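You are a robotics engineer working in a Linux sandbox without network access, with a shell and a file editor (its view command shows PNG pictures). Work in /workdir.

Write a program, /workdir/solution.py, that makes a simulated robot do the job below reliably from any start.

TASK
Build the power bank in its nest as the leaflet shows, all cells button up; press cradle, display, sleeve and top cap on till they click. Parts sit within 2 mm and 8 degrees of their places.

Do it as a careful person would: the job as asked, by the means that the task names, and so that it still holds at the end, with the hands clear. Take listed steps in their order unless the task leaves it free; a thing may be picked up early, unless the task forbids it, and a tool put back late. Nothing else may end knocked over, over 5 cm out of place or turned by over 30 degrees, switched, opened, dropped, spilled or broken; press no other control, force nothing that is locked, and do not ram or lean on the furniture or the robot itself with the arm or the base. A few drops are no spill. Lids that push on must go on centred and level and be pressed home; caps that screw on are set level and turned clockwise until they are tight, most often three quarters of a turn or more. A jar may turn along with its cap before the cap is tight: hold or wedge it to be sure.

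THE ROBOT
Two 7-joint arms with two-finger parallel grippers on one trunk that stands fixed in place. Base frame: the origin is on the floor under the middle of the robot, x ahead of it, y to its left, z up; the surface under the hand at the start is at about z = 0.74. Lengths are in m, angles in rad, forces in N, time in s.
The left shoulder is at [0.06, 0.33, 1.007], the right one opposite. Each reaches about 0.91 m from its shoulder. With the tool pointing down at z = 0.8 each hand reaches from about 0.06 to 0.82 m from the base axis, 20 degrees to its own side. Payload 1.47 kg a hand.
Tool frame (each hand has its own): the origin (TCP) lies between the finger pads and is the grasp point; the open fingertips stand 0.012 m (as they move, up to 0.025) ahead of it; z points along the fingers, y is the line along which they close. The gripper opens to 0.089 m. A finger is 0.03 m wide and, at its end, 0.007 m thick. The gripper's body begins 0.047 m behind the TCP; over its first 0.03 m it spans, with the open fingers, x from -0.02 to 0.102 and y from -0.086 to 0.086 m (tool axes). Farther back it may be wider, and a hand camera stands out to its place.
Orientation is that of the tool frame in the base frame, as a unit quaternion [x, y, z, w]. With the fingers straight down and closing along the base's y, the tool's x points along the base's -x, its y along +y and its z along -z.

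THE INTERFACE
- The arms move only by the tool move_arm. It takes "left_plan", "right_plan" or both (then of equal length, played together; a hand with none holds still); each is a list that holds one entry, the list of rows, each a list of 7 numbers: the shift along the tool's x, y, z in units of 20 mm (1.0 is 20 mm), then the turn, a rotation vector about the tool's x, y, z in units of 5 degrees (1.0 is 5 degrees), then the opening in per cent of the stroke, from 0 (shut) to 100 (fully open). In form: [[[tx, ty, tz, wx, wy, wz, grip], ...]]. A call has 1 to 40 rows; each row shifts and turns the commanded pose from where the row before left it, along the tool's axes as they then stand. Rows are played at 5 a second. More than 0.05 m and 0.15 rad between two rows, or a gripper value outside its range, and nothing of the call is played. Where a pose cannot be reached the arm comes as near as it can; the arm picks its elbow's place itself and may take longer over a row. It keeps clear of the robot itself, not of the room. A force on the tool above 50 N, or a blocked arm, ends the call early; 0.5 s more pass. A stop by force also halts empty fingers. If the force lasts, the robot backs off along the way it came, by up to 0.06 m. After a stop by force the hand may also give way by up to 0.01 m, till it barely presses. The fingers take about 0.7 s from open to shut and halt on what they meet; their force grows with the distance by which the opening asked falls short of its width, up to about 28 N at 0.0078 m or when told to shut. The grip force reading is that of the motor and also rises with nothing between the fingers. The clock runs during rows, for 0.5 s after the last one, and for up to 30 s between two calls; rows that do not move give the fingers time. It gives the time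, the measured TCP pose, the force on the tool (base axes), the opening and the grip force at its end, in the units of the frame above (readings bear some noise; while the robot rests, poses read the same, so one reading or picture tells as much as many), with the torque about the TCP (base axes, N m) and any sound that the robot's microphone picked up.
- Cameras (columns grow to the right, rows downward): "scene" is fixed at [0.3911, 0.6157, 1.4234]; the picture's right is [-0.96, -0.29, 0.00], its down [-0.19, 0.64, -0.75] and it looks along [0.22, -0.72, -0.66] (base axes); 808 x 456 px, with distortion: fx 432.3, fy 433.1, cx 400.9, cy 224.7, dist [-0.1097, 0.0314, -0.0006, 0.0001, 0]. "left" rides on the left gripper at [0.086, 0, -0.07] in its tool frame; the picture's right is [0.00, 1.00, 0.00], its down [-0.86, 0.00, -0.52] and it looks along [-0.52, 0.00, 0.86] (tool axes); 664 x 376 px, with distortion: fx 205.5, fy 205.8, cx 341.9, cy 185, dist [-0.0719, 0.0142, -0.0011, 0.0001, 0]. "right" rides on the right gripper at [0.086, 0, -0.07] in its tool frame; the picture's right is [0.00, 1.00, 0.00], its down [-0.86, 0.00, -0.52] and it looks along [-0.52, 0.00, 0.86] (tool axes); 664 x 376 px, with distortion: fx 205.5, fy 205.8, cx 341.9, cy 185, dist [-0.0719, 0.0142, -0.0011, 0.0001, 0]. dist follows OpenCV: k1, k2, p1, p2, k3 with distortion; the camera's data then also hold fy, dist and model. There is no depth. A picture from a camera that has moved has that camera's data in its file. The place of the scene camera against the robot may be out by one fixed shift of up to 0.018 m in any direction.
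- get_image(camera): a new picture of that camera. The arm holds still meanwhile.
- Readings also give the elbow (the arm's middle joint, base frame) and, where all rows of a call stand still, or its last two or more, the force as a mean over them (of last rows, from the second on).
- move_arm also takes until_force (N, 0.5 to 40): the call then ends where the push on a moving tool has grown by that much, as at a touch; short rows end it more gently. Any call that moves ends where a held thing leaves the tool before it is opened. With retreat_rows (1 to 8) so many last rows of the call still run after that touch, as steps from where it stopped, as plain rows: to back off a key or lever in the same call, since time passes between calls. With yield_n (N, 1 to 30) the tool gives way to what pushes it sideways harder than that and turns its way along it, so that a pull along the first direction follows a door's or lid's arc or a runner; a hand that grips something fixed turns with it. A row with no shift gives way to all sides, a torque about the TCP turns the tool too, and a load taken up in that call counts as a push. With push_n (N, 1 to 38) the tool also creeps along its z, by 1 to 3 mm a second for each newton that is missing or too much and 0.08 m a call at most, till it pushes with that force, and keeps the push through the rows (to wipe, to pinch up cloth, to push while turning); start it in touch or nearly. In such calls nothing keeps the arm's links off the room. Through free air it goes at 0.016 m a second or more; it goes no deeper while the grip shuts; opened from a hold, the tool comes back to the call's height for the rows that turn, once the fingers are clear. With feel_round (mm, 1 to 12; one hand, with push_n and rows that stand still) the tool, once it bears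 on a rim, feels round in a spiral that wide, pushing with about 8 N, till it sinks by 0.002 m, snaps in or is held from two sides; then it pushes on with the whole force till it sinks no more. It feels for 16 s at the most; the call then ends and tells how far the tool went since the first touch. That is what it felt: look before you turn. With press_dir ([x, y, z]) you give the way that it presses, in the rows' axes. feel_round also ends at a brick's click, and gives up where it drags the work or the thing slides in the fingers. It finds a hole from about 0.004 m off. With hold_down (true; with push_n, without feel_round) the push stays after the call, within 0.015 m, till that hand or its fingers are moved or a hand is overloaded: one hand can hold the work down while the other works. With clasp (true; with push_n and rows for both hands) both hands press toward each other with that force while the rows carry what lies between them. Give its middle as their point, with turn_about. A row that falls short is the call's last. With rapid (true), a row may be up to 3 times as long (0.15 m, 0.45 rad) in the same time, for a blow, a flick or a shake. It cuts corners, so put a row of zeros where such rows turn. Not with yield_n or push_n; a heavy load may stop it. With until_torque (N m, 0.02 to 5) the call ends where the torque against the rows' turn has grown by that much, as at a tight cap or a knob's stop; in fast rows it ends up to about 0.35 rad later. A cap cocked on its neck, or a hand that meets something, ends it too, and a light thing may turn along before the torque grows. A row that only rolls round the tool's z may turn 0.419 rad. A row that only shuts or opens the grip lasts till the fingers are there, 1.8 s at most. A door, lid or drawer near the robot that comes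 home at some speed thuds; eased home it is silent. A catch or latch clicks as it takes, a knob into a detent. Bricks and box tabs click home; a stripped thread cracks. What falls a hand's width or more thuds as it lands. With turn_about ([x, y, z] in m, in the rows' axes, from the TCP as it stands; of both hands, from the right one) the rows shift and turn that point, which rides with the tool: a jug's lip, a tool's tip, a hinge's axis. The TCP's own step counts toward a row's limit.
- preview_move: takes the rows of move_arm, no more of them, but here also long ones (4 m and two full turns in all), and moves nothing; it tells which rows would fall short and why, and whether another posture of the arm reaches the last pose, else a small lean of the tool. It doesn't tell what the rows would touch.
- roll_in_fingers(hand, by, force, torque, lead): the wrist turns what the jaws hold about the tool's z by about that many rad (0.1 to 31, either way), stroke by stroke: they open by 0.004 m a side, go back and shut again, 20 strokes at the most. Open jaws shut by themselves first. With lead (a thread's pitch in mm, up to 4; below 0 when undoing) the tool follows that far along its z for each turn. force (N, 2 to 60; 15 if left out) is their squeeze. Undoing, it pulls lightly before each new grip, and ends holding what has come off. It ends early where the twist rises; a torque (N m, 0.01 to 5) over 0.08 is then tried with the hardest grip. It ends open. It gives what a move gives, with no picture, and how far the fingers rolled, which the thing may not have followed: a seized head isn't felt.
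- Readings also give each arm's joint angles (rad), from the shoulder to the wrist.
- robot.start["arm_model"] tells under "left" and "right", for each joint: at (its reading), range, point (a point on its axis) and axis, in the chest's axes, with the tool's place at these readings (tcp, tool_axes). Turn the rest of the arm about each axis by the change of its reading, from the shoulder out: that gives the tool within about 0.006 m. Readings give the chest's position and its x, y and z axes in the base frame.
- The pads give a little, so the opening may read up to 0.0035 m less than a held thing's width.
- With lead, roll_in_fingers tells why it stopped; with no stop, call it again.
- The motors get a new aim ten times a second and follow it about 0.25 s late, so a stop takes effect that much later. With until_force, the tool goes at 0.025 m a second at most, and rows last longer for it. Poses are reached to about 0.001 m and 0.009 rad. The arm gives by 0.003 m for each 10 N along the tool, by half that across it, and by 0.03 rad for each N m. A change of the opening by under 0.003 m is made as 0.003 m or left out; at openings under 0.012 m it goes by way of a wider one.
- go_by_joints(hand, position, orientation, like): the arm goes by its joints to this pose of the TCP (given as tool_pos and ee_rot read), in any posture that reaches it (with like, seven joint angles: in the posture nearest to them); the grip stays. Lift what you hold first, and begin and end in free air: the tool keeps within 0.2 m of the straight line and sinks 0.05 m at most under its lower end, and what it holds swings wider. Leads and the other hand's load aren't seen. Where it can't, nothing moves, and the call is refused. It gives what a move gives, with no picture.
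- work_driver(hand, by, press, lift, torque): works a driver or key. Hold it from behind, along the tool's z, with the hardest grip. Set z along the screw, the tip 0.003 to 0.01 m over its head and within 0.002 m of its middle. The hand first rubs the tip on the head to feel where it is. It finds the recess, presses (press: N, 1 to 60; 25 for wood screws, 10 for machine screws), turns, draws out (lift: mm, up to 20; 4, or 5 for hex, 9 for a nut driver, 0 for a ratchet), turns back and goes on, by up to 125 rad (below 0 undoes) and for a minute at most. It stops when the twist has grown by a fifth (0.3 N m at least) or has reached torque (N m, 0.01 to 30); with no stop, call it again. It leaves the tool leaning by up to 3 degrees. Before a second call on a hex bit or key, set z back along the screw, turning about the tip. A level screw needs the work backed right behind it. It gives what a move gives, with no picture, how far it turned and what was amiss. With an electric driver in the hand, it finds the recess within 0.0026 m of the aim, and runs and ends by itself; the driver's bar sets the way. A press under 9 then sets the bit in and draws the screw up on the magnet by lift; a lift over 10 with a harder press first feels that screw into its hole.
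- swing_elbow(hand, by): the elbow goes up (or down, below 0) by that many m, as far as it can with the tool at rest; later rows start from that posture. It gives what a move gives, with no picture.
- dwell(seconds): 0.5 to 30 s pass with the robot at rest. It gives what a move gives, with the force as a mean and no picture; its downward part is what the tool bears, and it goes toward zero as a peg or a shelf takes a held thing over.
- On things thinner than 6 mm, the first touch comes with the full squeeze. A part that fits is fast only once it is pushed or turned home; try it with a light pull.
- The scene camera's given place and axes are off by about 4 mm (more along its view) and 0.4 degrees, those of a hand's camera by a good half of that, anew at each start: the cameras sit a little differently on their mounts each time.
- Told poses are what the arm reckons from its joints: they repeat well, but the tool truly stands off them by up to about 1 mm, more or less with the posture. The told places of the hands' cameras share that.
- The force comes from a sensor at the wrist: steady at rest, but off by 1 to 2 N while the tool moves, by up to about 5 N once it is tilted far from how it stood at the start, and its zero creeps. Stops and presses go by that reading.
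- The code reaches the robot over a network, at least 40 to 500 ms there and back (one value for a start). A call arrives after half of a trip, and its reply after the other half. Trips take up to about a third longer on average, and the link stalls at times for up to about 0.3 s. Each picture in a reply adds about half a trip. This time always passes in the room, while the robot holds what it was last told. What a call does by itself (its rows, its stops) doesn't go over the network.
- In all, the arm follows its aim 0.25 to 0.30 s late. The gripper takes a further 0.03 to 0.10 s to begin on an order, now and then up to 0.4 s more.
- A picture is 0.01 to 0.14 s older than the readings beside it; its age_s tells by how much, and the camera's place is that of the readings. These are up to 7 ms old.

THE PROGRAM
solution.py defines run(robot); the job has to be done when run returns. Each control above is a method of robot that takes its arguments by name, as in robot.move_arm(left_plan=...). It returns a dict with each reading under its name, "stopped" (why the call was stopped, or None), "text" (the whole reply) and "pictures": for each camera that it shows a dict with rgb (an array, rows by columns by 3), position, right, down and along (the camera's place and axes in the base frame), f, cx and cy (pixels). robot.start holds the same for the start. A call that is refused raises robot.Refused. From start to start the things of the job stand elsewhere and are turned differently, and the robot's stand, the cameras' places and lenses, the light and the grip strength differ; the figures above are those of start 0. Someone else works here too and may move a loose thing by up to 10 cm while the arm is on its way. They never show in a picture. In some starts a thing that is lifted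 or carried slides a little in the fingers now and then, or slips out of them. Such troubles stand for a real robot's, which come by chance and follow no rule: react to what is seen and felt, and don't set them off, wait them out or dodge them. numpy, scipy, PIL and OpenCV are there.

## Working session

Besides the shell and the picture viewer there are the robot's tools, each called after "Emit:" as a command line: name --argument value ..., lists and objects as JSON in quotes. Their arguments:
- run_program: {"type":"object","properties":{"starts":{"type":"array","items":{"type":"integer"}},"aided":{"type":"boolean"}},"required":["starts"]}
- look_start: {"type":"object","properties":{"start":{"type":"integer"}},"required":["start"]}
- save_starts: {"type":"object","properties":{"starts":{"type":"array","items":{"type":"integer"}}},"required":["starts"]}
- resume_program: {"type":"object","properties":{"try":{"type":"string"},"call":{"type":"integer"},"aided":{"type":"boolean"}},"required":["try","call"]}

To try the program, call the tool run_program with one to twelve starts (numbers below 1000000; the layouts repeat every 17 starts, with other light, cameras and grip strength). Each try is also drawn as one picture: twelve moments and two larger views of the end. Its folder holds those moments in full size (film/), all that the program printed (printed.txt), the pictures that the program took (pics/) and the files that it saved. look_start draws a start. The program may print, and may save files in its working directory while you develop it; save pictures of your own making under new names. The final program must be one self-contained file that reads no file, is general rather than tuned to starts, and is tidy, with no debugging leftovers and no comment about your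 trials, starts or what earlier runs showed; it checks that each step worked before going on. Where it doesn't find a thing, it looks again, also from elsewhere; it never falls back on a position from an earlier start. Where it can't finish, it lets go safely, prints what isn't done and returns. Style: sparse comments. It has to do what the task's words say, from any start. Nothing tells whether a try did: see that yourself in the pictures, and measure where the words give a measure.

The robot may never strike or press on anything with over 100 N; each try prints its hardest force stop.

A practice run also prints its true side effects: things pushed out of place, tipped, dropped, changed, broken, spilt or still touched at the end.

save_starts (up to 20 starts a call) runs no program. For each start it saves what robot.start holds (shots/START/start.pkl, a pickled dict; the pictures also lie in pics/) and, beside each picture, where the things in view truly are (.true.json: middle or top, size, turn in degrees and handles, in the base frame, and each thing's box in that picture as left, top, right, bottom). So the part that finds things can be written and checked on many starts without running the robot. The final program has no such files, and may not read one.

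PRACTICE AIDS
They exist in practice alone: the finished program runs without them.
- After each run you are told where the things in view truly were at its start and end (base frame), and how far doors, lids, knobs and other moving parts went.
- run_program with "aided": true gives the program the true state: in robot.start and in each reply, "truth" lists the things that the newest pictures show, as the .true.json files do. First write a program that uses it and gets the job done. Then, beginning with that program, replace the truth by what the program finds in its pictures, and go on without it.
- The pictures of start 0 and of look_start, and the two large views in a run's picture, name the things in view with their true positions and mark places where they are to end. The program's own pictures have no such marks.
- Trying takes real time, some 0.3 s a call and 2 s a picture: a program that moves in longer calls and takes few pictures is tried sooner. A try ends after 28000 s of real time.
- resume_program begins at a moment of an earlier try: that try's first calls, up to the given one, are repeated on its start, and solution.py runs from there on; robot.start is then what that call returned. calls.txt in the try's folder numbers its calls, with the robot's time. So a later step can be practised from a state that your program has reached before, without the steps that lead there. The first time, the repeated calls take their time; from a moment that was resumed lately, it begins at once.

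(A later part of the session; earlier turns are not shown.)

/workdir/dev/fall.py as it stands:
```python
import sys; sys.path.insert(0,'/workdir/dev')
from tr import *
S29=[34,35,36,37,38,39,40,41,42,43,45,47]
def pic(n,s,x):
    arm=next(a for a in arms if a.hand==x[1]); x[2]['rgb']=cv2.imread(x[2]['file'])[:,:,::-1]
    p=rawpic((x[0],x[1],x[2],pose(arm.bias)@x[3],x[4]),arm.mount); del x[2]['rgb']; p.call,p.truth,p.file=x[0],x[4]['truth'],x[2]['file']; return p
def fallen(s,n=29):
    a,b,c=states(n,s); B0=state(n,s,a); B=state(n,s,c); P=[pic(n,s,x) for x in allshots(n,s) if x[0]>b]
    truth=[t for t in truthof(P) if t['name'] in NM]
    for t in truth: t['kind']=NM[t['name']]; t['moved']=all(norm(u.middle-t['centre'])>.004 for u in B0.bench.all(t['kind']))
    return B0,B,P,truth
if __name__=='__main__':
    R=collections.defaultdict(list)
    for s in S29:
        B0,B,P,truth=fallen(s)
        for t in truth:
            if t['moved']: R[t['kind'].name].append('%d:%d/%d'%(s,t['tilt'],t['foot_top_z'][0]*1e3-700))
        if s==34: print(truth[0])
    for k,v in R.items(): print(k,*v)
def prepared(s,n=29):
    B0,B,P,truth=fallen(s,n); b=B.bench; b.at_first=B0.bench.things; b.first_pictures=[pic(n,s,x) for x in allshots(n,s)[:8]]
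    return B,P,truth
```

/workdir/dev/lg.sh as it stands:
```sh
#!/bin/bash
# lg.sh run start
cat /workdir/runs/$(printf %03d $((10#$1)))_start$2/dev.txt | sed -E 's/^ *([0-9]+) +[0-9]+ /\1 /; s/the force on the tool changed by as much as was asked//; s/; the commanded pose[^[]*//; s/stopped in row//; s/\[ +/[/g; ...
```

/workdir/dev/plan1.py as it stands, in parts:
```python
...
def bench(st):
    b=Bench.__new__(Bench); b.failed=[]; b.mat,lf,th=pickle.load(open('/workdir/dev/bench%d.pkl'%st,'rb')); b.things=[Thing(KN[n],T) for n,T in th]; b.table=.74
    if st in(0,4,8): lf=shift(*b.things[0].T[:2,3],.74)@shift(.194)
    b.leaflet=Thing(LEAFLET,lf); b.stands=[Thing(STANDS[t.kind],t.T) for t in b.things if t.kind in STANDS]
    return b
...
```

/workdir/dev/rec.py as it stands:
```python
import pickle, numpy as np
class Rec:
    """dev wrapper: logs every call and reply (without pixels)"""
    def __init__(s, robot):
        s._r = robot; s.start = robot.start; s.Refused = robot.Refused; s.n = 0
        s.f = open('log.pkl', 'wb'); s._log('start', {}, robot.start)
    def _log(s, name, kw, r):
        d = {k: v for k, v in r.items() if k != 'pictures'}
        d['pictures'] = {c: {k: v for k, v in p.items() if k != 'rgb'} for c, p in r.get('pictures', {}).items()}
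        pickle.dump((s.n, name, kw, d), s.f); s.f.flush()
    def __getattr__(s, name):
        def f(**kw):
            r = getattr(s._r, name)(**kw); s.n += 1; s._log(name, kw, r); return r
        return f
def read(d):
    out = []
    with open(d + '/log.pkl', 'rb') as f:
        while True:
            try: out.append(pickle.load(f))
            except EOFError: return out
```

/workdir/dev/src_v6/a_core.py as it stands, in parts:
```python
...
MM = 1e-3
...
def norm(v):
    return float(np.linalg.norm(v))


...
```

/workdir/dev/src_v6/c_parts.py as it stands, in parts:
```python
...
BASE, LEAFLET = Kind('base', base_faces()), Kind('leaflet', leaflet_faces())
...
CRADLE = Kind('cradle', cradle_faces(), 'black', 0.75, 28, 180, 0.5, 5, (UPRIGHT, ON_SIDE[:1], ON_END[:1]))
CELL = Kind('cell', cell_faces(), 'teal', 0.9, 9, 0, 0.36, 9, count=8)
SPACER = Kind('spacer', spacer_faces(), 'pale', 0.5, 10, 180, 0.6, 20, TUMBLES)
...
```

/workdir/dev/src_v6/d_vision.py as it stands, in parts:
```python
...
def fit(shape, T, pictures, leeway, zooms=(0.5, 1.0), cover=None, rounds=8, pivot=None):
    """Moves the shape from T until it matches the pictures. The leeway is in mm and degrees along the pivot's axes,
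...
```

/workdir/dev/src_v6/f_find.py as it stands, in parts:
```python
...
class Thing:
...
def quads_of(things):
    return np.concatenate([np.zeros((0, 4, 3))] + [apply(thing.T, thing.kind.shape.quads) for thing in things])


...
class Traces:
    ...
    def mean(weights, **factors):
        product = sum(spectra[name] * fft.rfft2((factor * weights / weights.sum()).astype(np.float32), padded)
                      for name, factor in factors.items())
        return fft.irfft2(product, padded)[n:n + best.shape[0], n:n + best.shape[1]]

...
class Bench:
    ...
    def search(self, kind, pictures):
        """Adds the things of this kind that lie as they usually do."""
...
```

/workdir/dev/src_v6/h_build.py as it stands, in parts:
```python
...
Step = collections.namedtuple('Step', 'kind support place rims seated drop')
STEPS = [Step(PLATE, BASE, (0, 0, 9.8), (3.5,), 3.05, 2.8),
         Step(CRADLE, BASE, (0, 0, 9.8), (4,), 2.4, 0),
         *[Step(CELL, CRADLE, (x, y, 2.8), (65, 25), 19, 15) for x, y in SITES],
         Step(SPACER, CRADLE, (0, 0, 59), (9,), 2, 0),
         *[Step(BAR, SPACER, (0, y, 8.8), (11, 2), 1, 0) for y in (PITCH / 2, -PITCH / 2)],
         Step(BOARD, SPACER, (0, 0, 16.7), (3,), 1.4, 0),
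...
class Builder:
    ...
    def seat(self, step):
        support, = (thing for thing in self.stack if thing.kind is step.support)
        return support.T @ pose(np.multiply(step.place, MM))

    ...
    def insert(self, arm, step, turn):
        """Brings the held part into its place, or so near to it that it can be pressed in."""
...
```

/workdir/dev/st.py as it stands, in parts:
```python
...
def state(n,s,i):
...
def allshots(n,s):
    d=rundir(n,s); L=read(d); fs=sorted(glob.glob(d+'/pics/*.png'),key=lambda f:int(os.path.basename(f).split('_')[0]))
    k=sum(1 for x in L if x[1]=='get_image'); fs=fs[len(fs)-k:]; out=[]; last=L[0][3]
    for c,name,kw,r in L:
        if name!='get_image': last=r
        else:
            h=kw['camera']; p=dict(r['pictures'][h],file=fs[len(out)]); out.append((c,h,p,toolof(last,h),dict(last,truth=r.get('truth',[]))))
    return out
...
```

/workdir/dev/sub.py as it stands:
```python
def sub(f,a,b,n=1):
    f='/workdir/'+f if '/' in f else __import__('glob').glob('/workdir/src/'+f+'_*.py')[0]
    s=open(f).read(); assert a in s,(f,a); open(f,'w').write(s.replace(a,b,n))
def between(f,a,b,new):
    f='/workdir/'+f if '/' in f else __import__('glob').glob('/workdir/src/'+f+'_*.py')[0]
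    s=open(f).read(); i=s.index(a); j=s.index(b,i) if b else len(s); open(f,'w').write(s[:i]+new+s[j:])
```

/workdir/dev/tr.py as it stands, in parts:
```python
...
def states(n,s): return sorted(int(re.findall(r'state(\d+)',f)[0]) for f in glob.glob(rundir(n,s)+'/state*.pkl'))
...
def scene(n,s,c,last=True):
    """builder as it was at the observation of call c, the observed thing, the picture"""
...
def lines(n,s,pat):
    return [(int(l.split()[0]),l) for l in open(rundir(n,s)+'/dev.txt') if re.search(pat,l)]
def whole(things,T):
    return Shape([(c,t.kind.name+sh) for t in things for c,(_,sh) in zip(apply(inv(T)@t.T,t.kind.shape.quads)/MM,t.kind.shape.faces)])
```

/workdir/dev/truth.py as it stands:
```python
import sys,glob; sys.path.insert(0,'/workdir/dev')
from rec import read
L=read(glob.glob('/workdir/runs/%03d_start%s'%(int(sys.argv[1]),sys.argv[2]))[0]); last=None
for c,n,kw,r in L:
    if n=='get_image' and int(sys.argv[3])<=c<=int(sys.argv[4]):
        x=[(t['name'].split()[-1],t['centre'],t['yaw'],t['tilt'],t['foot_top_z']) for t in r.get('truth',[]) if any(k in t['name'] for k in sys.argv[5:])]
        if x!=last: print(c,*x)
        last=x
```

View /tmp/a.png

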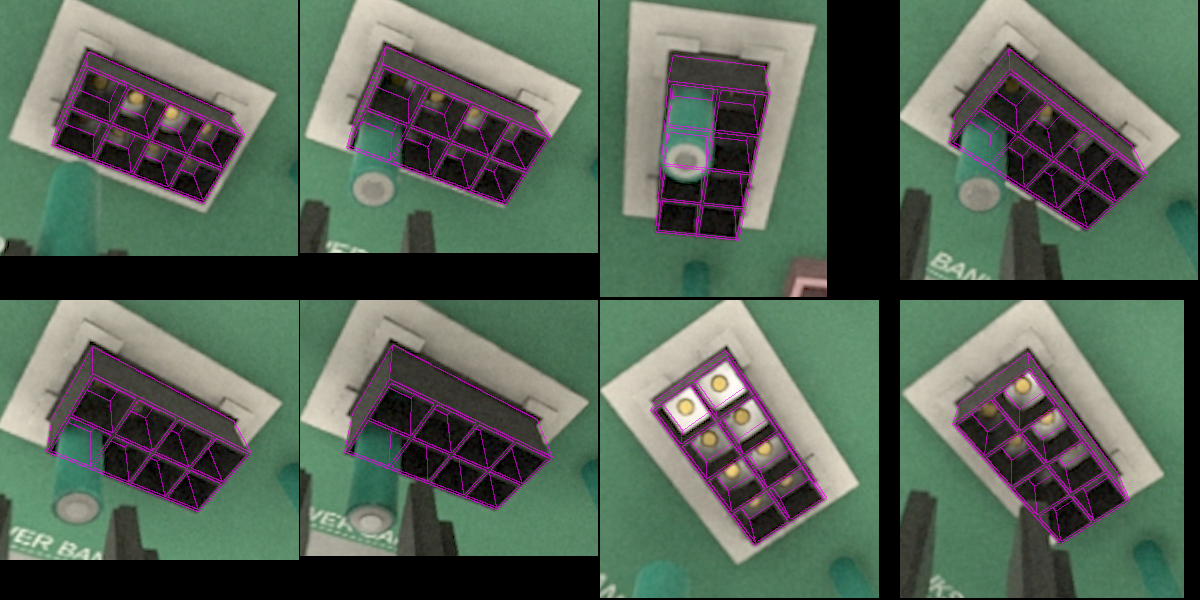

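```bash
cd /workdir && sed -n 110,245p src/d_vision.py; sed -n 95,160p src/c_parts.py
```

```text
        return np.r_[shape.group, len(shape.shades)].astype(np.int32)[index], near, self.valid & ~grow(hidden, 2)

    def coverage(self, shade, n):
        cell = (np.arange(self.height * FINE) // FINE)[:, None] * self.width + np.arange(self.width * FINE) // FINE
        share = np.bincount((cell * n + shade).ravel(), minlength=self.width * self.height * n)
        return share.reshape(self.height, self.width, n).astype(np.float32) / FINE ** 2

    def sensitivity(self, shade, near, paint, M):
        """Change of the rendered colours with each of the six motions of the shape at M."""
        size = self.width * self.height
        change = np.zeros((6, 3, size), np.float32)
        for axis, (dy, dx) in enumerate(((0, 1), (1, 0))):
            y, x = np.nonzero(shade[:shade.shape[0] - dy, :shade.shape[1] - dx] != shade[dy:, dx:])
            keep = np.maximum(shade[y, x], shade[y + dy, x + dx]) < len(paint)
            y, x = y[keep], x[keep]
            row, column = y // FINE, x // FINE
            jump = (paint[shade[y, x], row, column] - paint[shade[y + dy, x + dx], row, column]) / FINE
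            close = np.maximum(near[y, x], near[y + dy, x + dx])
            ray = np.c_[(x / FINE - self.cx) / self.focal, (y / FINE - self.cy) / self.focal, np.ones(len(x))]
            pull = (np.eye(3)[axis] - np.outer(ray[:, axis], UP)) * (self.focal * close)[:, None] @ M[:3, :3]
            flow = np.c_[pull, np.cross(apply(inv(M), ray / close[:, None]), pull)]
            for i, c in itertools.product(range(6), range(3)):
                change[i, c] += np.bincount(row * self.width + column, flow[:, i] * jump[:, c], size)
        return np.ascontiguousarray(change.reshape(18, self.height, self.width).transpose(1, 2, 0))

    def compare(self, shape, T, sheen=True):
        """Paints the shape at T in the colours that suit best; tells how well that fits and how to move it."""
        n = len(shape.shades)
        shade, near, clear = self.render(shape, T)
        share = self.coverage(shade, n + 1)
        body = share[..., n] < 0.5
        used = clear & grow(body, 5)
        area = share[clear][:, :n].sum(0)
        if (body & clear).sum() < 10:
            return None
        image = self.image @ VIVID
        present = np.flatnonzero(share[..., :n].any((0, 1)))
        soft = blur(np.ascontiguousarray(share[..., np.r_[present, n]]), 0.6)
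        paint = np.zeros((n + 1, self.height, self.width, 3), np.float32)
        around = (clear & ~grow(body, 2)).astype(np.float32)[..., None] + 1e-4
        paint[n] = blur(image * around, 2.0) / blur(around, 2.0)
        goal = image - soft[..., -1:] * paint[n]
        for k in np.flatnonzero(area[present] > 150) if sheen else ():
            inside = clear & ~grow(share[..., present[k]] < 0.99, 1)
            if inside.sum() > 60:
                gate = inside.astype(np.float32)[..., None]
                paint[present[k]] = blur((image - image[inside].mean(0)) * gate, 4.0) / (blur(gate, 4.0) + 0.02)
                goal -= soft[..., k:k + 1] * paint[present[k]]
        gate = used.astype(np.float32)[..., None]
        balance = 0.85 * blur(gate, 0.6) / (blur(gate, 2.5) + 1e-4)
        gain = ((blur(self.image.mean(2), 1.5)[used, None].clip(0) + 1.5) / 255) ** (1 / GAMMA - 1) / GAMMA

        def edges(layers):
            layers = layers * gate
            return (blur(layers, 0.6) - balance * blur(layers, 2.5))[used] * gain

        basis, goal = edges(soft[..., :-1]), edges(goal)
        weight, misfit = np.ones((len(goal), 1), np.float32), np.zeros(used.shape, np.float32)
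        for _ in range(2):
            gram = basis.T @ (basis * weight) + 0.002 * np.eye(len(present))
            tints = np.linalg.solve(gram, basis.T @ (goal * weight) + 0.002 * image[body & clear].mean(0))
            residual = goal - basis @ tints.astype(np.float32)
            misfit[used] = (residual ** 2).sum(1)
            local = blur(misfit, 2.0)[used]
            weight = (1 / (1 + local / (6 * np.median(local) + 18)))[:, None].astype(np.float32)
        paint[present] += tints[:, None, None].astype(np.float32)
        change = edges(blur(self.sensitivity(shade, near, paint, self.view @ T), 0.6)).reshape(-1, 6, 3)
        gram = basis.T @ (basis * weight) + 0.002 * np.eye(len(present))
        hessian, gradient = np.zeros((6, 6)), np.zeros(6)
        for c in range(3):
            part = change[..., c] - basis @ np.linalg.solve(gram, basis.T @ (change[..., c] * weight))
            hessian += part.T @ (part * weight)
            gradient += (part * weight).T @ residual[:, c]
        variance = 100 * ((weight * residual ** 2).sum() / weight.sum() + 1)
        colours = np.zeros((n, 3))
        colours[present] = 255 * ((tints @ inv(VIVID)).clip(0) / 255) ** (1 / GAMMA)
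        plain = (edges(image - image[used].mean(0)) ** 2).sum(1)
        rim = (clear & body & grow(~body, 1))[used]
        inner = (clear & ~grow(~body, 1)).astype(np.float32)[..., None] + 1e-4
        step = np.linalg.norm((blur(image * inner, 1.2) / blur(inner, 1.2) - paint[n])[used] * gain, axis=1)
        return dict(outline=step[rim], colours=colours, area=area, hessian=hessian / variance, gradient=gradient / variance,
                    left=np.sqrt(misfit[used] + 4).sum(), whole=np.sqrt(plain + 4).sum())


class Match:
    """A shape's pose in some pictures, with the share of their edges that it explains."""

    def __init__(self, shape, T, results):
        self.shape, self.T, self.results = shape, T, results
        self.score = 1 - sum(r['left'] for r in results) / sum(r['whole'] for r in results) if results else 0.0
        self.contrast = np.percentile(np.concatenate([[0]] + [r['outline'] for r in results]), 20)
        # Only a cell's button end is grey.
        self.score -= 0.08 * (self.greyness('ring', 1) < 0.7 or self.greyness('foot', 0) > 0.7)

    def colour(self, shade):
        picked = np.array([name == shade for name in self.shape.shades])
        area = sum(r['area'][picked].sum() for r in self.results)
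        return sum(r['area'][picked] @ r['colours'][picked] for r in self.results) / area if area > 60 else None

    def greyness(self, shade, unseen):
        colour = self.colour(shade)
        return unseen if colour is None else colour.min() / (colour.max() + 1)


def best_of(matches):
    return max(matches, key=lambda match: match.score)


def fit(shape, T, pictures, leeway, zooms=(0.5, 1.0), cover=None, rounds=8, pivot=None):
    """Moves the shape from T until it matches the pictures. The leeway is in mm and degrees along the pivot's axes,
    or else along the room's axes at the shape's middle."""
    M = inv(pose(apply(T, shape.middle)) if pivot is None else pivot) @ T
    lever = np.block([[M[:3, :3], np.cross(M[:3, 3], M[:3, :3].T).T], [np.zeros((3, 3)), M[:3, :3]]])
    lever /= (np.maximum(leeway, 1e-3) * UNITS)[:, None]
    stiffness, start, results = lever.T @ lever, T, []
    reach = norm(shape.high - shape.low) / 2
    for zoom in zooms:
        windows = [Window(picture, shape, T, zoom, cover=cover) for picture in pictures]
        before = np.zeros(6)
        for _ in range(rounds):
            results = [r for r in (window.compare(shape, T, zoom >= 1) for window in windows) if r]
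            if not results:
                break
            away = inv(start) @ T
            hessian = sum(r['hessian'] for r in results) + stiffness
            step = np.linalg.solve(hessian, sum(r['gradient'] for r in results)
                                   - stiffness @ np.r_[away[:3, 3], rotvec(away)])
            same_way = step @ hessian @ before > 0.5 * np.sqrt((step @ hessian @ step) * (before @ hessian @ before))
            T, before = T @ twist(step * (1.8 if same_way else 1.0)), step
            if norm(step[:3]) + reach * norm(step[3:]) < 0.04 * MM / zoom ** 3:
                break
    return Match(shape, T, results)
    for i, hole in enumerate(holes):
        faces += lid(oblong(*hole), 11.3, f'view{i}')
    return faces


def finger_faces(opening):
    tip, y = tip_ahead(opening) / MM - 0.9, opening / 2 / MM
    layers = ((bevelled(tip - 37.7, tip - 0.3, 14.7, 1.7), 0, 1.5), (bevelled(tip - 38, tip, 16.1, 1.7), 1.5, 6.9),
              (bevelled(tip - 48, tip - 7.8, 7.8, 3), 6.9, 14))
    return [(np.roll(corners, -1, 1), shade) for side in (-1, 1) for outline, y0, y1 in layers
            for corners, shade in prism(outline, *sorted((side * (y + y0), side * (y + y1))), 'finger')]


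def linkage_faces(opening):
    tip, y = tip_ahead(opening) / MM, opening / 2 / MM
    link = [(y + 4, tip - 38), (y + 1, tip - 46), (13, -76), (50, -76), (y + 42, tip - 64), (y + 17, tip - 38)]
    return block(-22, 22, -48, 48, -90, -47, 'body') + [
        (np.roll(corners, 1, 1), shade) for side in (-1, 1)
        for corners, shade in prism([(side * a, b) for a, b in link[::side]], -15, 15.5, 'link')]


def leaflet_faces():
    return [(apply(spin('y', 28), corners), shade) for corners, shade in block(0, 2, -225, 225, 0, 300, 'page')]


UPRIGHT, FLIPPED = [np.eye(4)], [spin('x', 180)]
ON_SIDE, ON_END = [spin('x', 90), spin('x', -90)], [spin('y', 90), spin('y', -90)]
HALF_TURNS = [spin(axis, 180) for axis in 'xyz']
TUMBLES = (UPRIGHT, ON_SIDE, FLIPPED, ON_END)


class Kind:
    """A sort of thing. `tone` covers `share` of it from above, its outline is sharpest `level` mm up, `period` is
    the turn that leaves it looking the same, `good` the score that tells it from others and `contrast` the least
    step in colour round its outline."""

    def __init__(self, name, faces, tone='', share=1, level=0, period=180, good=1, contrast=1, rests=(UPRIGHT,), count=1):
        self.name, self.shape, self.tone, self.share, self.level = name, Shape(faces), tone, share, level * MM
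        self.period, self.good, self.contrast, self.rests, self.count = period, good, contrast, rests, count
        self.size = self.shape.high - self.shape.low

    def turned(self, T, turn):
        return T @ pose(self.shape.middle) @ turn @ pose(-self.shape.middle)


BASE, LEAFLET = Kind('base', base_faces()), Kind('leaflet', leaflet_faces())
NEST = Kind('nest', nest_faces(), 'grey', 0.9, 3.5, 180, 0.6)
RACK = Kind('rack', rack_faces(), 'pink', 0.4, 20, 180, 0.6)
PLATE = Kind('contact plate', plate_faces(), 'pale', 0.7, 7, 180, 0.55, 25)
CRADLE = Kind('cradle', cradle_faces(), 'black', 0.75, 28, 180, 0.5, 5, (UPRIGHT, ON_SIDE[:1], ON_END[:1]))
CELL = Kind('cell', cell_faces(), 'teal', 0.9, 9, 0, 0.36, 9, count=8)
SPACER = Kind('spacer', spacer_faces(), 'pale', 0.5, 10, 180, 0.6, 20, TUMBLES)
BAR = Kind('contact bar', bar_faces(), 'warm', 0.8, 7, 180, 0.55, 30, count=2)
BOARD = Kind('charging board', board_faces(), 'blue', 0.7, 7, 360, 0.4, 25)
DISPLAY = Kind('display', display_faces(), 'grey', 0.8, 10, 180, 0.35, 24, TUMBLES)
BUTTON = Kind('button', button_faces(), 'red', 0.6, 8, 0, 0.5, 35, (UPRIGHT, ON_SIDE[:1]))
SLEEVE = Kind('sleeve', sleeve_faces(), 'grey', 0.9, 82, 180, 0.5, 7, (ON_SIDE[:1], UPRIGHT, ON_END[:1]))
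CAP = Kind('top cap', cap_faces(), 'dark', 0.8, 13, 360, 0.45, 20, TUMBLES[:3])
STANDS = {kind: Kind('stand', prism(oblong(0, 0, *kind.size[:2] / MM * 0.35), -STAND / MM, 0, 'stand'))
          for kind in (PLATE, BAR, BOARD)}
LOOK_ALIKES = {CELL: FLIPPED, SPACER: FLIPPED, BOARD: [spin('z', 180)], SLEEVE: [spin('y', 90)], CAP: HALF_TURNS}
KINDS = (NEST, RACK, CELL, BOARD, BAR, BUTTON, SPACER, PLATE, CRADLE, SLEEVE, CAP, DISPLAY)
```

```bash
cd /workdir && cat > dev/trk.py <<'EOF'
import sys; sys.path.insert(0,'/workdir/dev')
from fall import *
def one(s):
    R=[]
    for c,l in lines(31,s,'track cradle'):
        try: B,thing,p,arm=scene(31,s,c)
        except IndexError:
            B=state(31,s,max(k for k in states(31,s) if k<c)); p=pic(31,s,next(x for x in allshots(31,s) if x[0]==c)); B.bench.things.append(Thing(CELL,B.seat(STEPS[len(B.stack)-1])))
        B0=state(31,s,min(k for k in states(31,s) if len(state(31,s,k).stack)>2)); T0=B0.stack[0].T
        corr=B0.stack[2].T@inv(B.stack[2].T)
        for t in B.stack[2:]: t.T=corr@t.T
        row=[]
        for first,zooms in ((2,(.5,1)),(2,(1,)),(0,(.5,1)),(0,(1,))):
            up=B.stack[first:]; T=up[0].T; others=[t for t in B.bench.things if t not in up and norm(t.middle-T[:3,3])<.25]
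            m=fit(whole(up,T),T,[p],(2,2,.2,0,0,1),zooms,cover=quads_of(others),rounds=6); row.append([*(m.T-T)[:2,3]/MM,m.score])
        R.append(row)
    R=np.array(R); d=np.linalg.norm(R[...,:2]-np.median(R[:,3,:2],0),axis=2)
    print(s,len(R),'rms',np.sqrt((d**2).mean(0)).round(2),'max',d.max(0).round(1),'minscore',R[...,2].min(0).round(2),flush=True)
if __name__=='__main__':
    import multiprocessing as mp
    with mp.Pool(2) as p: p.map(one,[51,52,54,55,56,58,62,63,64,65,66,67],1)
EOF
time python3 dev/trk.py
```

```text
52 18 rms [0.74 0.3  0.26 0.27] max [2.9 0.7 0.6 0.6] minscore [0.41 0.43 0.6  0.59]
51 20 rms [1.27 0.24 0.23 0.23] max [4.6 0.4 0.4 0.4] minscore [0.57 0.53 0.69 0.69]
54 18 rms [0.36 0.36 0.34 0.34] max [0.8 0.8 0.8 0.8] minscore [0.6  0.6  0.71 0.7 ]
55 20 rms [1.31 0.56 0.52 0.52] max [4.5 1.2 1.  1. ] minscore [0.52 0.5  0.68 0.68]
56 18 rms [0.48 0.48 0.46 0.45] max [0.7 0.7 0.7 0.7] minscore [0.62 0.62 0.7  0.71]
58 18 rms [0.81 0.4  0.35 0.35] max [3.  1.  0.8 0.8] minscore [0.51 0.6  0.68 0.68]
62 18 rms [0.97 0.38 0.37 0.37] max [3.8 0.8 0.8 0.8] minscore [0.54 0.48 0.68 0.68]
63 14 rms [0.36 0.36 0.32 0.32] max [0.7 0.6 0.6 0.6] minscore [0.6  0.6  0.66 0.66]
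65 18 rms [0.3  0.3  0.29 0.29] max [0.7 0.7 0.8 0.7] minscore [0.59 0.6  0.65 0.65]
64 24 rms [1.66 0.51 0.43 0.43] max [4.2 1.2 0.9 0.9] minscore [0.45 0.41 0.58 0.58]
66 18 rms [0.32 0.2  0.2  0.2 ] max [1.  0.4 0.4 0.4] minscore [0.56 0.59 0.66 0.66]
67 18 rms [0.49 0.82 0.47 0.47] max [0.8 2.8 0.8 0.8] minscore [0.61 0.58 0.69 0.69]
real	0m36.141s
user	1m8.375s
sys	0m0.845s
```

```bash
cd /workdir && cat > /tmp/e.py <<'EOF'
import sys; sys.path.insert(0,'/workdir/dev')
from sub import *
sub('h',"Step(CELL, CRADLE, (x, y, 2.8)","Step(CELL, BASE, (x, y, 12.6)")
sub('h',"Step(SPACER, CRADLE, (0, 0, 59)","Step(SPACER, BASE, (0, 0, 68.8)")
EOF
python3 /tmp/e.py; cat > /tmp/t.py <<'EOF'
import re,glob,numpy as np,collections
R=collections.defaultdict(list)
for f in sorted(glob.glob('/workdir/runs/031_*/dev.txt')+glob.glob('/workdir/runs/025_*/dev.txt')):
    for l in open(f):
        m=re.search(r'track (\D+) ([\d.]+) \[(.*?)\] \[(.*?)\]',l)
        if m and m[1]!='cradle':
            a=np.array(m[3].split(),float); b=np.array(m[4].split(),float); R[m[1]].append(float(m[2]))
            if np.hypot(*a[:2])>1.7 or np.hypot(*b[:2])>2 or float(m[2])<.25: print(f[14:25],' '.join(l.split()))
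for k,v in R.items(): print(k,len(v),np.percentile(v,(0,5,50)))
EOF
python3 /tmp/t.py; W=125 dev/lg.sh 031 51 | grep -v " push " | grep -B9 -A7 "TROUBLE the [ct][ho]"
```

```text
025_start23 647 994 track spacer 0.28 [ 0.07 2.2 -0.01 -0.39] [ 0.22 1.65 -0.16]
025_start23 762 1269 track spacer 0.43 [-0.43 3.27 0.01 -0.55] [-0.14 3.28 -1.07]
025_start33 403 606 track spacer 0.51 [0.11 0.69 0.01 0.75] [0.17 2.09 1. ]
031_start67 70 148 track base 0.73 [-1.96 1.65 0.17 -0.07] [-1.55 1.33 -0.05]
base 74 [0.71 0.72 0.78]
spacer 194 [0.28   0.4365 0.55  ]
charging board 59 [0.32 0.34 0.42]
334 gripped 36.8 [0.59 -0.02 0.15] [0.1 -0.6 0.1]
339 in hand charging board [0.41 0.38 0.38 0.36] [0.43 -0.07 0.06 0.05 0.38 -0.09]
339 track spacer 0.64 [-0.17 0.08 -0.08 0.04] [-0.01 0.15 0.12]
341 in hand charging board [0.43 0.4 0.4 0.28] [0.07 -0.04 0.01 0.05 0.13 -0.02]
342 lower [-0.25 0.03 0.63] [0.3 -0.3 1.1]
344 track spacer 0.53 [0.12 0.26 0. 0.16] [0.11 0.41 0.28]
344 inspect charging board 0.34 [0.53 -0.21 1.87 1.25 -1.52 -0.32]
346 track spacer 0.48 [0.28 -0.46 -0.03 0.17] [0.4 -0.05 0.45]
346 inspect charging board 0.31 [0.02 -0.03 1.56 2.11 -0.71 -0.48]
346 TROUBLE the charging board is not home
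378 HUNT charging board True 0.4 [620.21 -34.43 837.8] 0 [620.61 -34.63 838.] 0.9
378 == STEP 13 charging board cpu 78
380 track spacer 0.58 [-0.66 -0.54 -0.02 0.54] [-0.26 -0.6 0.99]
380 inspect charging board 0.44 [-0.02 0.9 1.74 0.44 0.83 -0.94]
382 track spacer 0.5 [0.23 -0.4 -0.04 0.35] [-0.03 -0.99 1.33]
382 inspect charging board 0.43 [0. 1.21 1.9 0.64 0.91 -1.31]
382 grasp right direct 1.4 [-0. 0. 20.27] 1 37
--
501 in hand top cap [0.54 0.51 0.51 0.49] [1.09 -0.06 0.17 0.24 -0.57 -0.17]
502 lower [-0.12 0.61 4.76] [-0.5 0. 0.5]
503 FEEL [1.78 -5.29 1.56] [-3.9 0.4 5.1] 
506 in hand top cap [0.56 0.53 0.53 0.51] [-1.14 0.05 0.05 -0.05 0.75 0.13]
506 track spacer 0.45 [-0.09 -0.08 0.02 0.] [0.78 -0.04 0.39]
508 in hand top cap [0.5 0.48 0.48 0.45] [1.71 -0.01 0.07 0.04 -1.19 -0.16]
509 lower [2.59 -1.26 4.6] [-0.2 0.1 0.4]
510 FEEL [0.99 -1.16 1.3] [1.5 -2.9 4.7] 
522 TOUCH [-1.45 2.87 0.63] [-0.4 0. 0.9]
532 TROUBLE the top cap is not home
567 HUNT top cap True 0.52 [623.23 -37.45 841.11] 2 [623.45 -37.57 841.31] 1.6
567 == STEP 17 top cap cpu 128
567 grasp right direct 2.2 [-0. 0. 29.05] 2 47
571 sight top cap 0.49 [0.46 -0.37 -0.31 -0.9 0.59 0.03] [623.19 -38.09 841.] 0.7 2
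573 last look 0.47 [-1.02 0.17 0.53 0.03 -1.88 -0.07]
573 BOTH 0.45 [-1.25 -0.1 0.97 0.12 -1.91 -0.11]
576 gripped 46.8 [0.06 -0. -0.08] [-0.1 0.5 0.]
```

```bash
cd /workdir && W=125 dev/lg.sh 031 51 | awk '($1>=382 && $1<=400) || $1>=478' ; python3 dev/truth.py 31 51 338 400 board spacer | cut -c1-200;  python3 dev/truth.py 31 51 470 600 "top cap" sleeve | cut -c1-200; W=125 dev/lg.sh 025 33 | grep -B9 -A3 "TROUBLE the ch";  python3 dev/truth.py 25 33 300 400 board spacer | cut -c1-200
```

```text
382 track spacer 0.5 [0.23 -0.4 -0.04 0.35] [-0.03 -0.99 1.33]
382 inspect charging board 0.43 [0. 1.21 1.9 0.64 0.91 -1.31]
382 grasp right direct 1.4 [-0. 0. 20.27] 1 37
386 sight charging board 0.43 [-0.24 0.04 -0.28 0.36 -0.8 -0.17] [620.41 -34.22 839.36] 1.0 2
388 last look 0.46 [-0.69 -0.4 -0.01 0.06 -0.15 0.05]
391 gripped 36.8 [-0.09 0.19 -0.28] [-0.4 0.2 0.6]
394 in hand charging board [0.49 0.46 0.49 0.47] SLID [-0.1 -0.02 1.22 0.22 -0.38 0.05]
394 track spacer 0.71 [0.39 1.06 -0.2 -1.26] [0.34 0.08 0.07]
396 in hand charging board [0.52 0.49 0.49 0.47] [0.02 0.08 -0.01 -0.53 0.03 0.08]
397 lower [0.06 -0.72 0.31] [-0.2 0.1 1.]
399 track spacer 0.6 [0.2 -0.17 -0.05 0.25] [0.55 -0.1 0.32]
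399 inspect charging board 0.47 [-0.13 -0.02 0.66 -0.15 -0.21 -0.14]
399 == STEP 14 display cpu 82
399 grasp left direct 2.6 [-0. -0.33 30.64] 10 24
478 push [620.2 -48.2 3.87] 0.0 [0.3 0.7 9.7] 0 
479 push [620.3 -48.1 3.67] 0.2 [0. -0.4 14.2] 0 
480 >>> heard: snap
480 push [620.3 -47.7 2.87] 0.0 [0.5 0.3 17.1] 1 
482 == STEP 17 top cap cpu 96
482 grasp right direct 0.6 [-0. 0. 29.05] 0 47
487 sight top cap 0.63 [-0.33 0.02 0.63 0.06 0.41 0.] [507.55 -276.56 753.44] 0.4 2
489 last look 0.57 [-0.44 -0.09 -0.13 -0.07 0.48 0.06]
494 gripped 46.8 [-0.02 0.06 -0.39] [-0.3 0.1 0.5]
499 in hand top cap [0.58 0.55 0.56 0.54] [0.01 0.05 0.12 -0.4 0.19 0.16]
499 track spacer 0.47 [0.17 0.14 0.01 -0.07] [0.87 0.04 0.39]
501 in hand top cap [0.54 0.51 0.51 0.49] [1.09 -0.06 0.17 0.24 -0.57 -0.17]
502 lower [-0.12 0.61 4.76] [-0.5 0. 0.5]
503 FEEL [1.78 -5.29 1.56] [-3.9 0.4 5.1] 
506 in hand top cap [0.56 0.53 0.53 0.51] [-1.14 0.05 0.05 -0.05 0.75 0.13]
506 track spacer 0.45 [-0.09 -0.08 0.02 0.] [0.78 -0.04 0.39]
508 in hand top cap [0.5 0.48 0.48 0.45] [1.71 -0.01 0.07 0.04 -1.19 -0.16]
509 lower [2.59 -1.26 4.6] [-0.2 0.1 0.4]
510 FEEL [0.99 -1.16 1.3] [1.5 -2.9 4.7] 
511 push [622.4 -38.2 4.3] 0.4 [1.8 -2. 8.] 0 
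512 push [622.6 -38.1 4.2] 0.4 [3.1 -1.5 12.] 0 
513 push [623.3 -37.7 3.5] 0.3 [2.1 -1.8 16.6] 0 
514 push [623.2 -37.6 3.4] 0.6 [2.5 -1.1 21.5] 0 
515 push [623.3 -37.6 3.1] 0.8 [2.2 -1.2 24.7] 0 
516 push [623.4 -37.6 2.] 0.8 [0.9 -0.9 29.] 0 
517 push [623.1 -37.8 0.2] 0.7 [2.4 0. 30.6] 0 
518 push [623.2 -37.7 -0.1] 0.5 [1.1 -0.3 35.7] 0 
522 TOUCH [-1.45 2.87 0.63] [-0.4 0. 0.9]
523 push [621.1 -32.9 3.43] 0.4 [0.3 -0.7 5.3] 0 
524 push [621.1 -32.8 3.13] 0.3 [-1.1 -0.1 10.3] 0 
525 push [620.7 -32.9 2.73] 0.3 [1.3 0.5 13.2] 0 
526 push [620.9 -32.8 2.63] 0.4 [-0.8 -1. 17.7] 0 
527 push [620.9 -32.8 2.43] 0.3 [-0.2 0.1 22.4] 0 
528 push [620.9 -32.7 2.33] 0.5 [-0.6 -0.1 26.5] 0 
529 push [620.9 -32.6 2.23] 0.2 [-0.1 0.7 31.] 0 
530 push [621. -32.6 2.33] 0.6 [-1.1 0. 35.8] 0 
531 push [621.1 -32.6 2.23] 0.5 [-0.6 -1.3 40.5] 0 
532 TROUBLE the top cap is not home
567 HUNT top cap True 0.52 [623.23 -37.45 841.11] 2 [623.45 -37.57 841.31] 1.6
567 == STEP 17 top cap cpu 128
567 grasp right direct 2.2 [-0. 0. 29.05] 2 47
571 sight top cap 0.49 [0.46 -0.37 -0.31 -0.9 0.59 0.03] [623.19 -38.09 841.] 0.7 2
573 last look 0.47 [-1.02 0.17 0.53 0.03 -1.88 -0.07]
573 BOTH 0.45 [-1.25 -0.1 0.97 0.12 -1.91 -0.11]
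576 gripped 46.8 [0.06 -0. -0.08] [-0.1 0.5 0.]
579 in hand top cap [0.55 0.52 0.53 0.5] [-0.65 0.04 0.07 -0.7 1.95 -0.06]
579 track spacer 0.45 [-0.37 -0.37 0.01 -0.11] [0.41 -0.42 0.28]
581 in hand top cap [0.53 0.51 0.52 0.48] [-0.26 -0.04 0.3 0.1 0.05 -0.29]
582 lower [0. -0.44 4.2] [-0.8 0.1 0.9]
583 FEEL [-0.7 1.46 2.2] [1.4 -3.1 4.4] 
584 push [619.1 -31.8 5.1] 1.8 [1.6 -2.1 7.7] 0 
585 push [619.6 -31.8 4.9] 1.8 [2.5 -1.9 11.4] 0 
586 push [619.5 -31.8 4.8] 1.7 [1.6 -0.6 16.6] 0 
587 >>> heard: snap
587 push [619.7 -32.3 3.7] 1.7 [-0.1 -1.9 20.8] 1 
591 END cpu 132
339 ('spacer', [0.62, -0.035, 0.825], 90.0, 0, [0.815, 0.835]) ('board', [0.62, 0.025, 0.887], -90.0, 0, [0.881, 0.893])
341 ('spacer', [0.62, -0.035, 0.825], 90.0, 0, [0.815, 0.835]) ('board', [0.62, -0.034, 0.844], -90.0, 0, [0.838, 0.85])
344 ('spacer', [0.62, -0.035, 0.825], 90.0, 0, [0.815, 0.835]) ('board', [0.62, -0.035, 0.838], -90.0, 0, [0.832, 0.843])
394 ('spacer', [0.62, -0.035, 0.825], 90.0, 0, [0.815, 0.835]) ('board', [0.62, -0.095, 0.886], -89.0, 0, [0.88, 0.892])
396 ('spacer', [0.62, -0.035, 0.825], 90.0, 0, [0.815, 0.835]) ('board', [0.619, -0.035, 0.844], -90.0, 0, [0.838, 0.85])
399 ('spacer', [0.62, -0.035, 0.825], 90.0, 0, [0.815, 0.835]) ('board', [0.62, -0.036, 0.837], -90.0, 0, [0.832, 0.843])
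473 ('sleeve', [0.62, -0.075, 0.905], 91.0, 0, [0.863, 0.946])
475
485 ('sleeve', [0.62, -0.035, 0.797], 91.0, 0, [0.756, 0.838])
499
536 ('sleeve', [0.62, -0.034, 0.797], 90.0, 0, [0.756, 0.838])
542
545 ('sleeve', [0.62, -0.034, 0.797], 90.0, 0, [0.756, 0.838])
564
567 ('sleeve', [0.62, -0.034, 0.797], 90.0, 0, [0.756, 0.838])
571
340 gripped 37.1 [0.41 -0.18 -0.27] [0.1 0.3 -0.4]
345 in hand charging board [0.42 0.39 0.39 0.37] [0.08 -0.08 0.04 0.38 0.42 -0.25]
345 track spacer 0.66 [0.05 -0.18 -0.11 -0.18] [0.13 0.6 0.]
347 in hand charging board [0.44 0.41 0.41 0.32] [-0. 0.06 0.03 -0.1 0.14 0.]
348 lower [0.29 -0.46 0.23] [0. 0.1 0.6]
350 track spacer 0.56 [0.5 0.31 0. 0.23] [0.62 0.91 0.23]
350 inspect charging board 0.39 [0.61 -0.19 1.58 1.05 -2.49 -0.21]
352 track spacer 0.56 [0.04 -0.3 0. -0.39] [0.67 0.61 -0.15]
352 inspect charging board 0.36 [0.22 0.09 1.78 2.34 -0.56 0.11]
352 TROUBLE the charging board is not home
378 found charging board hard 0.9 0.38 [621.48 65.89 836.39] 4
378 == STEP 13 charging board cpu 85
381 track spacer 0.54 [-0.44 -0.34 -0.01 0.38] [0.23 0.28 0.23]
300 ('spacer', [0.62, 0.065, 0.825], 90.0, 0, [0.815, 0.835]) ('board', [0.65, 0.32, 0.76], -90.0, 0, [0.754, 0.765])
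345 ('spacer', [0.62, 0.065, 0.825], 90.0, 0, [0.815, 0.835]) ('board', [0.621, 0.126, 0.887], -90.0, 0, [0.881, 0.893])
347 ('spacer', [0.62, 0.065, 0.825], 90.0, 0, [0.815, 0.835]) ('board', [0.62, 0.065, 0.845], -90.0, 0, [0.839, 0.851])
350 ('spacer', [0.621, 0.065, 0.825], 90.0, 0, [0.815, 0.835]) ('board', [0.621, 0.065, 0.838], -90.0, 0, [0.832, 0.843])
398 ('spacer', [0.621, 0.065, 0.825], 90.0, 0, [0.815, 0.835]) ('board', [0.619, 0.125, 0.885], -90.0, 3, [0.878, 0.892])
400 ('spacer', [0.621, 0.065, 0.825], 90.0, 0, [0.815, 0.835]) ('board', [0.622, 0.065, 0.844], -90.0, 2, [0.838, 0.851])
```

```bash
cd /workdir && cat > /tmp/t.py <<'EOF'
import re,glob,numpy as np,collections
np.set_printoptions(precision=2,suppress=True,linewidth=200)
R=collections.defaultdict(list)
for f in sorted(glob.glob('/workdir/runs/031_*/dev.txt')+glob.glob('/workdir/runs/025_*/dev.txt')):
    cap=False; out=[]
    for l in open(f):
        m=re.search(r'inspect (\D+) ([\d.]+) \[(.*?)\]',l)
        if m: R[m[1]].append([float(m[2]),*map(float,m[3].split())])
        cap|='STEP 17' in l; w=' '.join(l.replace('[ ','[').split()[2:])
        if cap and w.startswith('grasp'): out.append(w.split()[1])
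        if cap and w.startswith('in hand'): out.append('h'+w.split('[')[2].split()[0])
        if cap and w.startswith(('lower','FEEL','TOUCH')): out.append(w[0]+w[w.index('['):w.index(']')+1])
        if cap and 'snap' in w: out.append('snap')
    if out: print(f[14:25],*out)
for k,v in R.items():
    v=np.array(v); print(k,len(v),'score',np.percentile(v[:,0],(0,5,50)),'z',np.percentile(v[:,3],(0,10,50,90,100)),'xy',np.percentile(np.hypot(v[:,1],v[:,2]),(50,90,100)))
EOF
python3 /tmp/t.py; sed -n 1,95p src/c_parts.py
```

```text
025_start17 right h0.07 h0.25 l[0.47 0.54 2.41] snap
025_start19 left h-0.07 h1.52 l[0.12 -1.01 4. ] F[1.02 -1.41 2. ] snap
025_start20 right h0.13 right h-0.13 h0.07 l[0.1 0.35 4.03] F[-2.8 -2.75 2.53] h-0.11 h0.47 l[0.65 -0.48 4.1 ] F[-1.75 -0.68 2.1 ] snap
025_start21 right h-0.38 h0.59 l[-0.11 0.26 1.99] snap
025_start23 right left h0.09 h-0.11 l[0.02 -0.23 3.22] F[0.52 0.27 1.62] snap
025_start24 left h-0.45 h-0.28 l[-0.05 0.08 3.33] F[-2.75 0.18 2.03] snap
025_start25 right h0.1 h0.68 l[0.25 0.67 1.97] snap
025_start31 right h-0.13 h-0.06 l[0.1 0.18 1.83] snap
031_start51 right h0.01 h1.09 l[-0.12 0.61 4.76] F[1.78 -5.29 1.56] h-1.14 h1.71 l[2.59 -1.26 4.6 ] F[0.99 -1.16 1.3 ] T[-1.45 2.87 0.63] right h-0.65 h-0.26 l[0. -0.44 4.2 ] F[-0.7 1.46 2.2 ] snap
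031_start54 right h0.4 right h0.15 h0.65 l[0.37 0.37 3.24] F[-0.53 -1.03 2.44] snap
031_start56 left h-0.34 h0.07 l[0.17 -0. 2.89] snap
031_start58 left h-0.19 h1.47 l[0.31 0.14 5.03] F[-0.39 -1.36 2.43] snap
031_start62 right h-0.42 h-0.42 l[0.38 0.64 4.11] F[-2.22 -1.16 2.21] snap
031_start64 right h-0.22 h-0.4 l[-0.36 -0.21 1.97] snap
031_start65 right h-0.14 h0.85 l[-0.08 0.01 4.48] F[-1.38 0.41 2.48] snap
031_start66 right h-0.76 h0.99 l[0. 0.79 2.2 ] snap
contact plate 24 score [0.7  0.71 0.74] z [-0.49 -0.29  0.16  0.67  0.81] xy [0.36 0.54 0.66]
cell 193 score [0.33 0.48 0.71] z [-0.68 -0.22  0.01  0.28  0.78] xy [0.36 0.73 3.32]
spacer 22 score [0.48 0.54 0.57] z [-0.86 -0.43 -0.02  0.34  0.45] xy [0.23 0.38 1.46]
contact bar 42 score [0.31 0.48 0.56] z [-0.12  0.09  0.27  0.58  0.73] xy [0.19 0.38 0.67]
charging board 35 score [0.31 0.33 0.4 ] z [0.66 0.82 1.26 1.87 2.06] xy [0.5  1.1  2.72]
button 19 score [0.65 0.66 0.72] z [-0.58 -0.54 -0.33 -0.24 -0.13] xy [0.33 0.5  0.88]


# ---------------------------------------------------------------- the parts, in mm

PITCH = 20.4
SITES = [((i - 1.5) * PITCH, (j - 0.5) * PITCH) for i in range(4) for j in range(2)]
CORNERS = list(itertools.product((-1, 1), repeat=2))


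def base_faces():
    faces = prism(oblong(0, 0, 43.8, 23.5), 3.5, 9.8, 'base')
    for x in (-PITCH, PITCH):
        faces += prism(circle(x, 0, 1.5, 8), 9.8, 12.5, 'pin', facets=1)
    return faces


def nest_faces():
    faces = prism(oblong(0, 0, 61.6, 41.7), 0, 3.5, 'nest') + base_faces()
    for i, j in CORNERS:
        faces += block(i * 44.2, i * 49.9, j * 9.8, j * 29.6, 3.5, 8.3, 'stop')
        faces += block(i * 30.3, i * 44.2, j * 23.9, j * 29.6, 3.5, 8.3, 'stop')
    return faces


def rack_faces():
    tube = grille(14.8, 14.8, [(0, 0, 10, 10)], 0, 20.1, 'rack', 'well')
    return [face for i in range(4) for j in range(2) for face in moved(tube, (i - 1.5) * 41.5, (j - 0.5) * 45.5)]


def plate_faces():
    faces = prism(oblong(0, 0, 39.5, 19.2), 0, 1.55, 'plate')
    for x, y in SITES:
        faces += prism(circle(x, y, 4.37), 1.55, 3.5, 'pad', facets=1)
    for x in (-PITCH, PITCH):
        faces += lid(circle(x, 0, 1.7, 10), 1.57, 'eye')
    return faces


def cradle_faces():
    return grille(41.45, 21.1, [(x, y, 9.56, 9.56) for x, y in SITES], 0, 28, 'cradle', 'pocket')


def cell_faces():
    side, end = circle(0, 0, 9, 20), circle(0, 0, 8.4, 20)
    return (lid(end[::-1], 0, 'foot') + band(end, 0, side, 0.5, 'wrap') + band(side, 0.5, side, 63.7, 'wrap')
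            + band(side, 63.7, end, 64.2, 'shoulder') + lid(end, 64.2, 'shoulder')
            + lid(circle(0, 0, 7.1, 20), 64.22, 'ring') + prism(circle(0, 0, 3.6, 12), 64.2, 65.3, 'pole', facets=1))


def spacer_faces():
    faces = grille(41.3, 20.9, [(x, y, 9.7, 9.7) for x, y in SITES], 0, 8, 'rib', 'bay', 'spacer')
    faces += grille(41.3, 20.9, [(0, y, 39.8, 5.7) for y in (-PITCH / 2, PITCH / 2)], 8, 10.4, 'spacer', 'spacer')
    for i, j in CORNERS:
        faces += block(i * 39.3, i * 41.3, j * 12, j * 20.9, 10.4, 19.7, 'spacer')
        faces += block(i * 32.5, i * 39.3, j * 18.75, j * 20.9, 10.4, 19.7, 'spacer')
        faces += block(i * 33.5, i * 39.3, j * 16.1, j * 18.75, 10.4, 16.7, 'ledge')
    return faces


def bar_faces():
    return prism(oblong(0, 0, 39, 4.95), 0, 1.15, 'bar') + prism(oblong(0, 0, 6.9, 1.1), 1.15, 7.6, 'bar')


def board_faces():
    faces = prism(oblong(0, 0, 38.7, 18.35), 0, 1.6, 'border') + lid(oblong(0, 0, 38.2, 17.85), 1.62, 'board')
    for y in (-8, 8):
        faces += prism(oblong(-26, y, 7.05, 3.35), 1.6, 11.8, 'port') + lid(oblong(-26, y, 6.55, 2.85), 11.82, 'mouth')
    for x, half_x, half_y in ((6, 12.35, 7.3), (28.9, 4.87, 4.87)):
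        faces += grille(half_x + 1.15, half_y + 1.15, [(0, 0, half_x, half_y)], 1.6, 4.1, 'socket', 'socket', x=x)
    return faces


def display_faces():
    faces = prism(oblong(0, 0, 12, 6.9), 0, 9.5, 'screen', 'case')
    for i, j in CORNERS:
        faces += band(circle(i * 3.5, j * 2, 2.75, 10), 9.52, circle(i * 3.5, j * 2, 1.4, 10), 9.52, 'digit')
    return faces


def button_faces():
    return prism(circle(0, 0, 4.25), 0, 10.1, 'button', facets=1)


def sleeve_faces():
    return grille(43.65, 23.2, [(0, 0, 42.15, 21.7)], 0, 82, 'rim', 'lining', 'sleeve')


def cap_faces():
    holes = [(-26.2, -7.85, 6.5, 2.8), (-26.2, 7.85, 6.5, 2.8), (6.2, 0, 9.9, 4.75), (29.2, 0, 3.6, 3.6)]
    outline, hole = oblong(0, 0, 43.55, 23.3), circle(29.2, 0, 3.6)
    faces = grille(43.55, 23.3, holes, 11.3, 12.95, 'cap', 'window') + walls(outline, 4, 11.3, 'cap')
    faces += band(circle(29.2, 0, 5.4), 12.95, hole, 12.95, 'cap') + walls(hole[::-1], 11.3, 12.95, 'window')
    faces += grille(41.95, 21.7, [(0, 0, 40.75, 20.5)], 0, 11.3, 'lip', 'lip')
    faces += band(oblong(0, 0, 41.95, 21.7), 4, outline, 4, 'lip') + lid(oblong(-26.2, 0, 6.5, 2.2), 12.97, 'print')
    for i, hole in enumerate(holes):
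```

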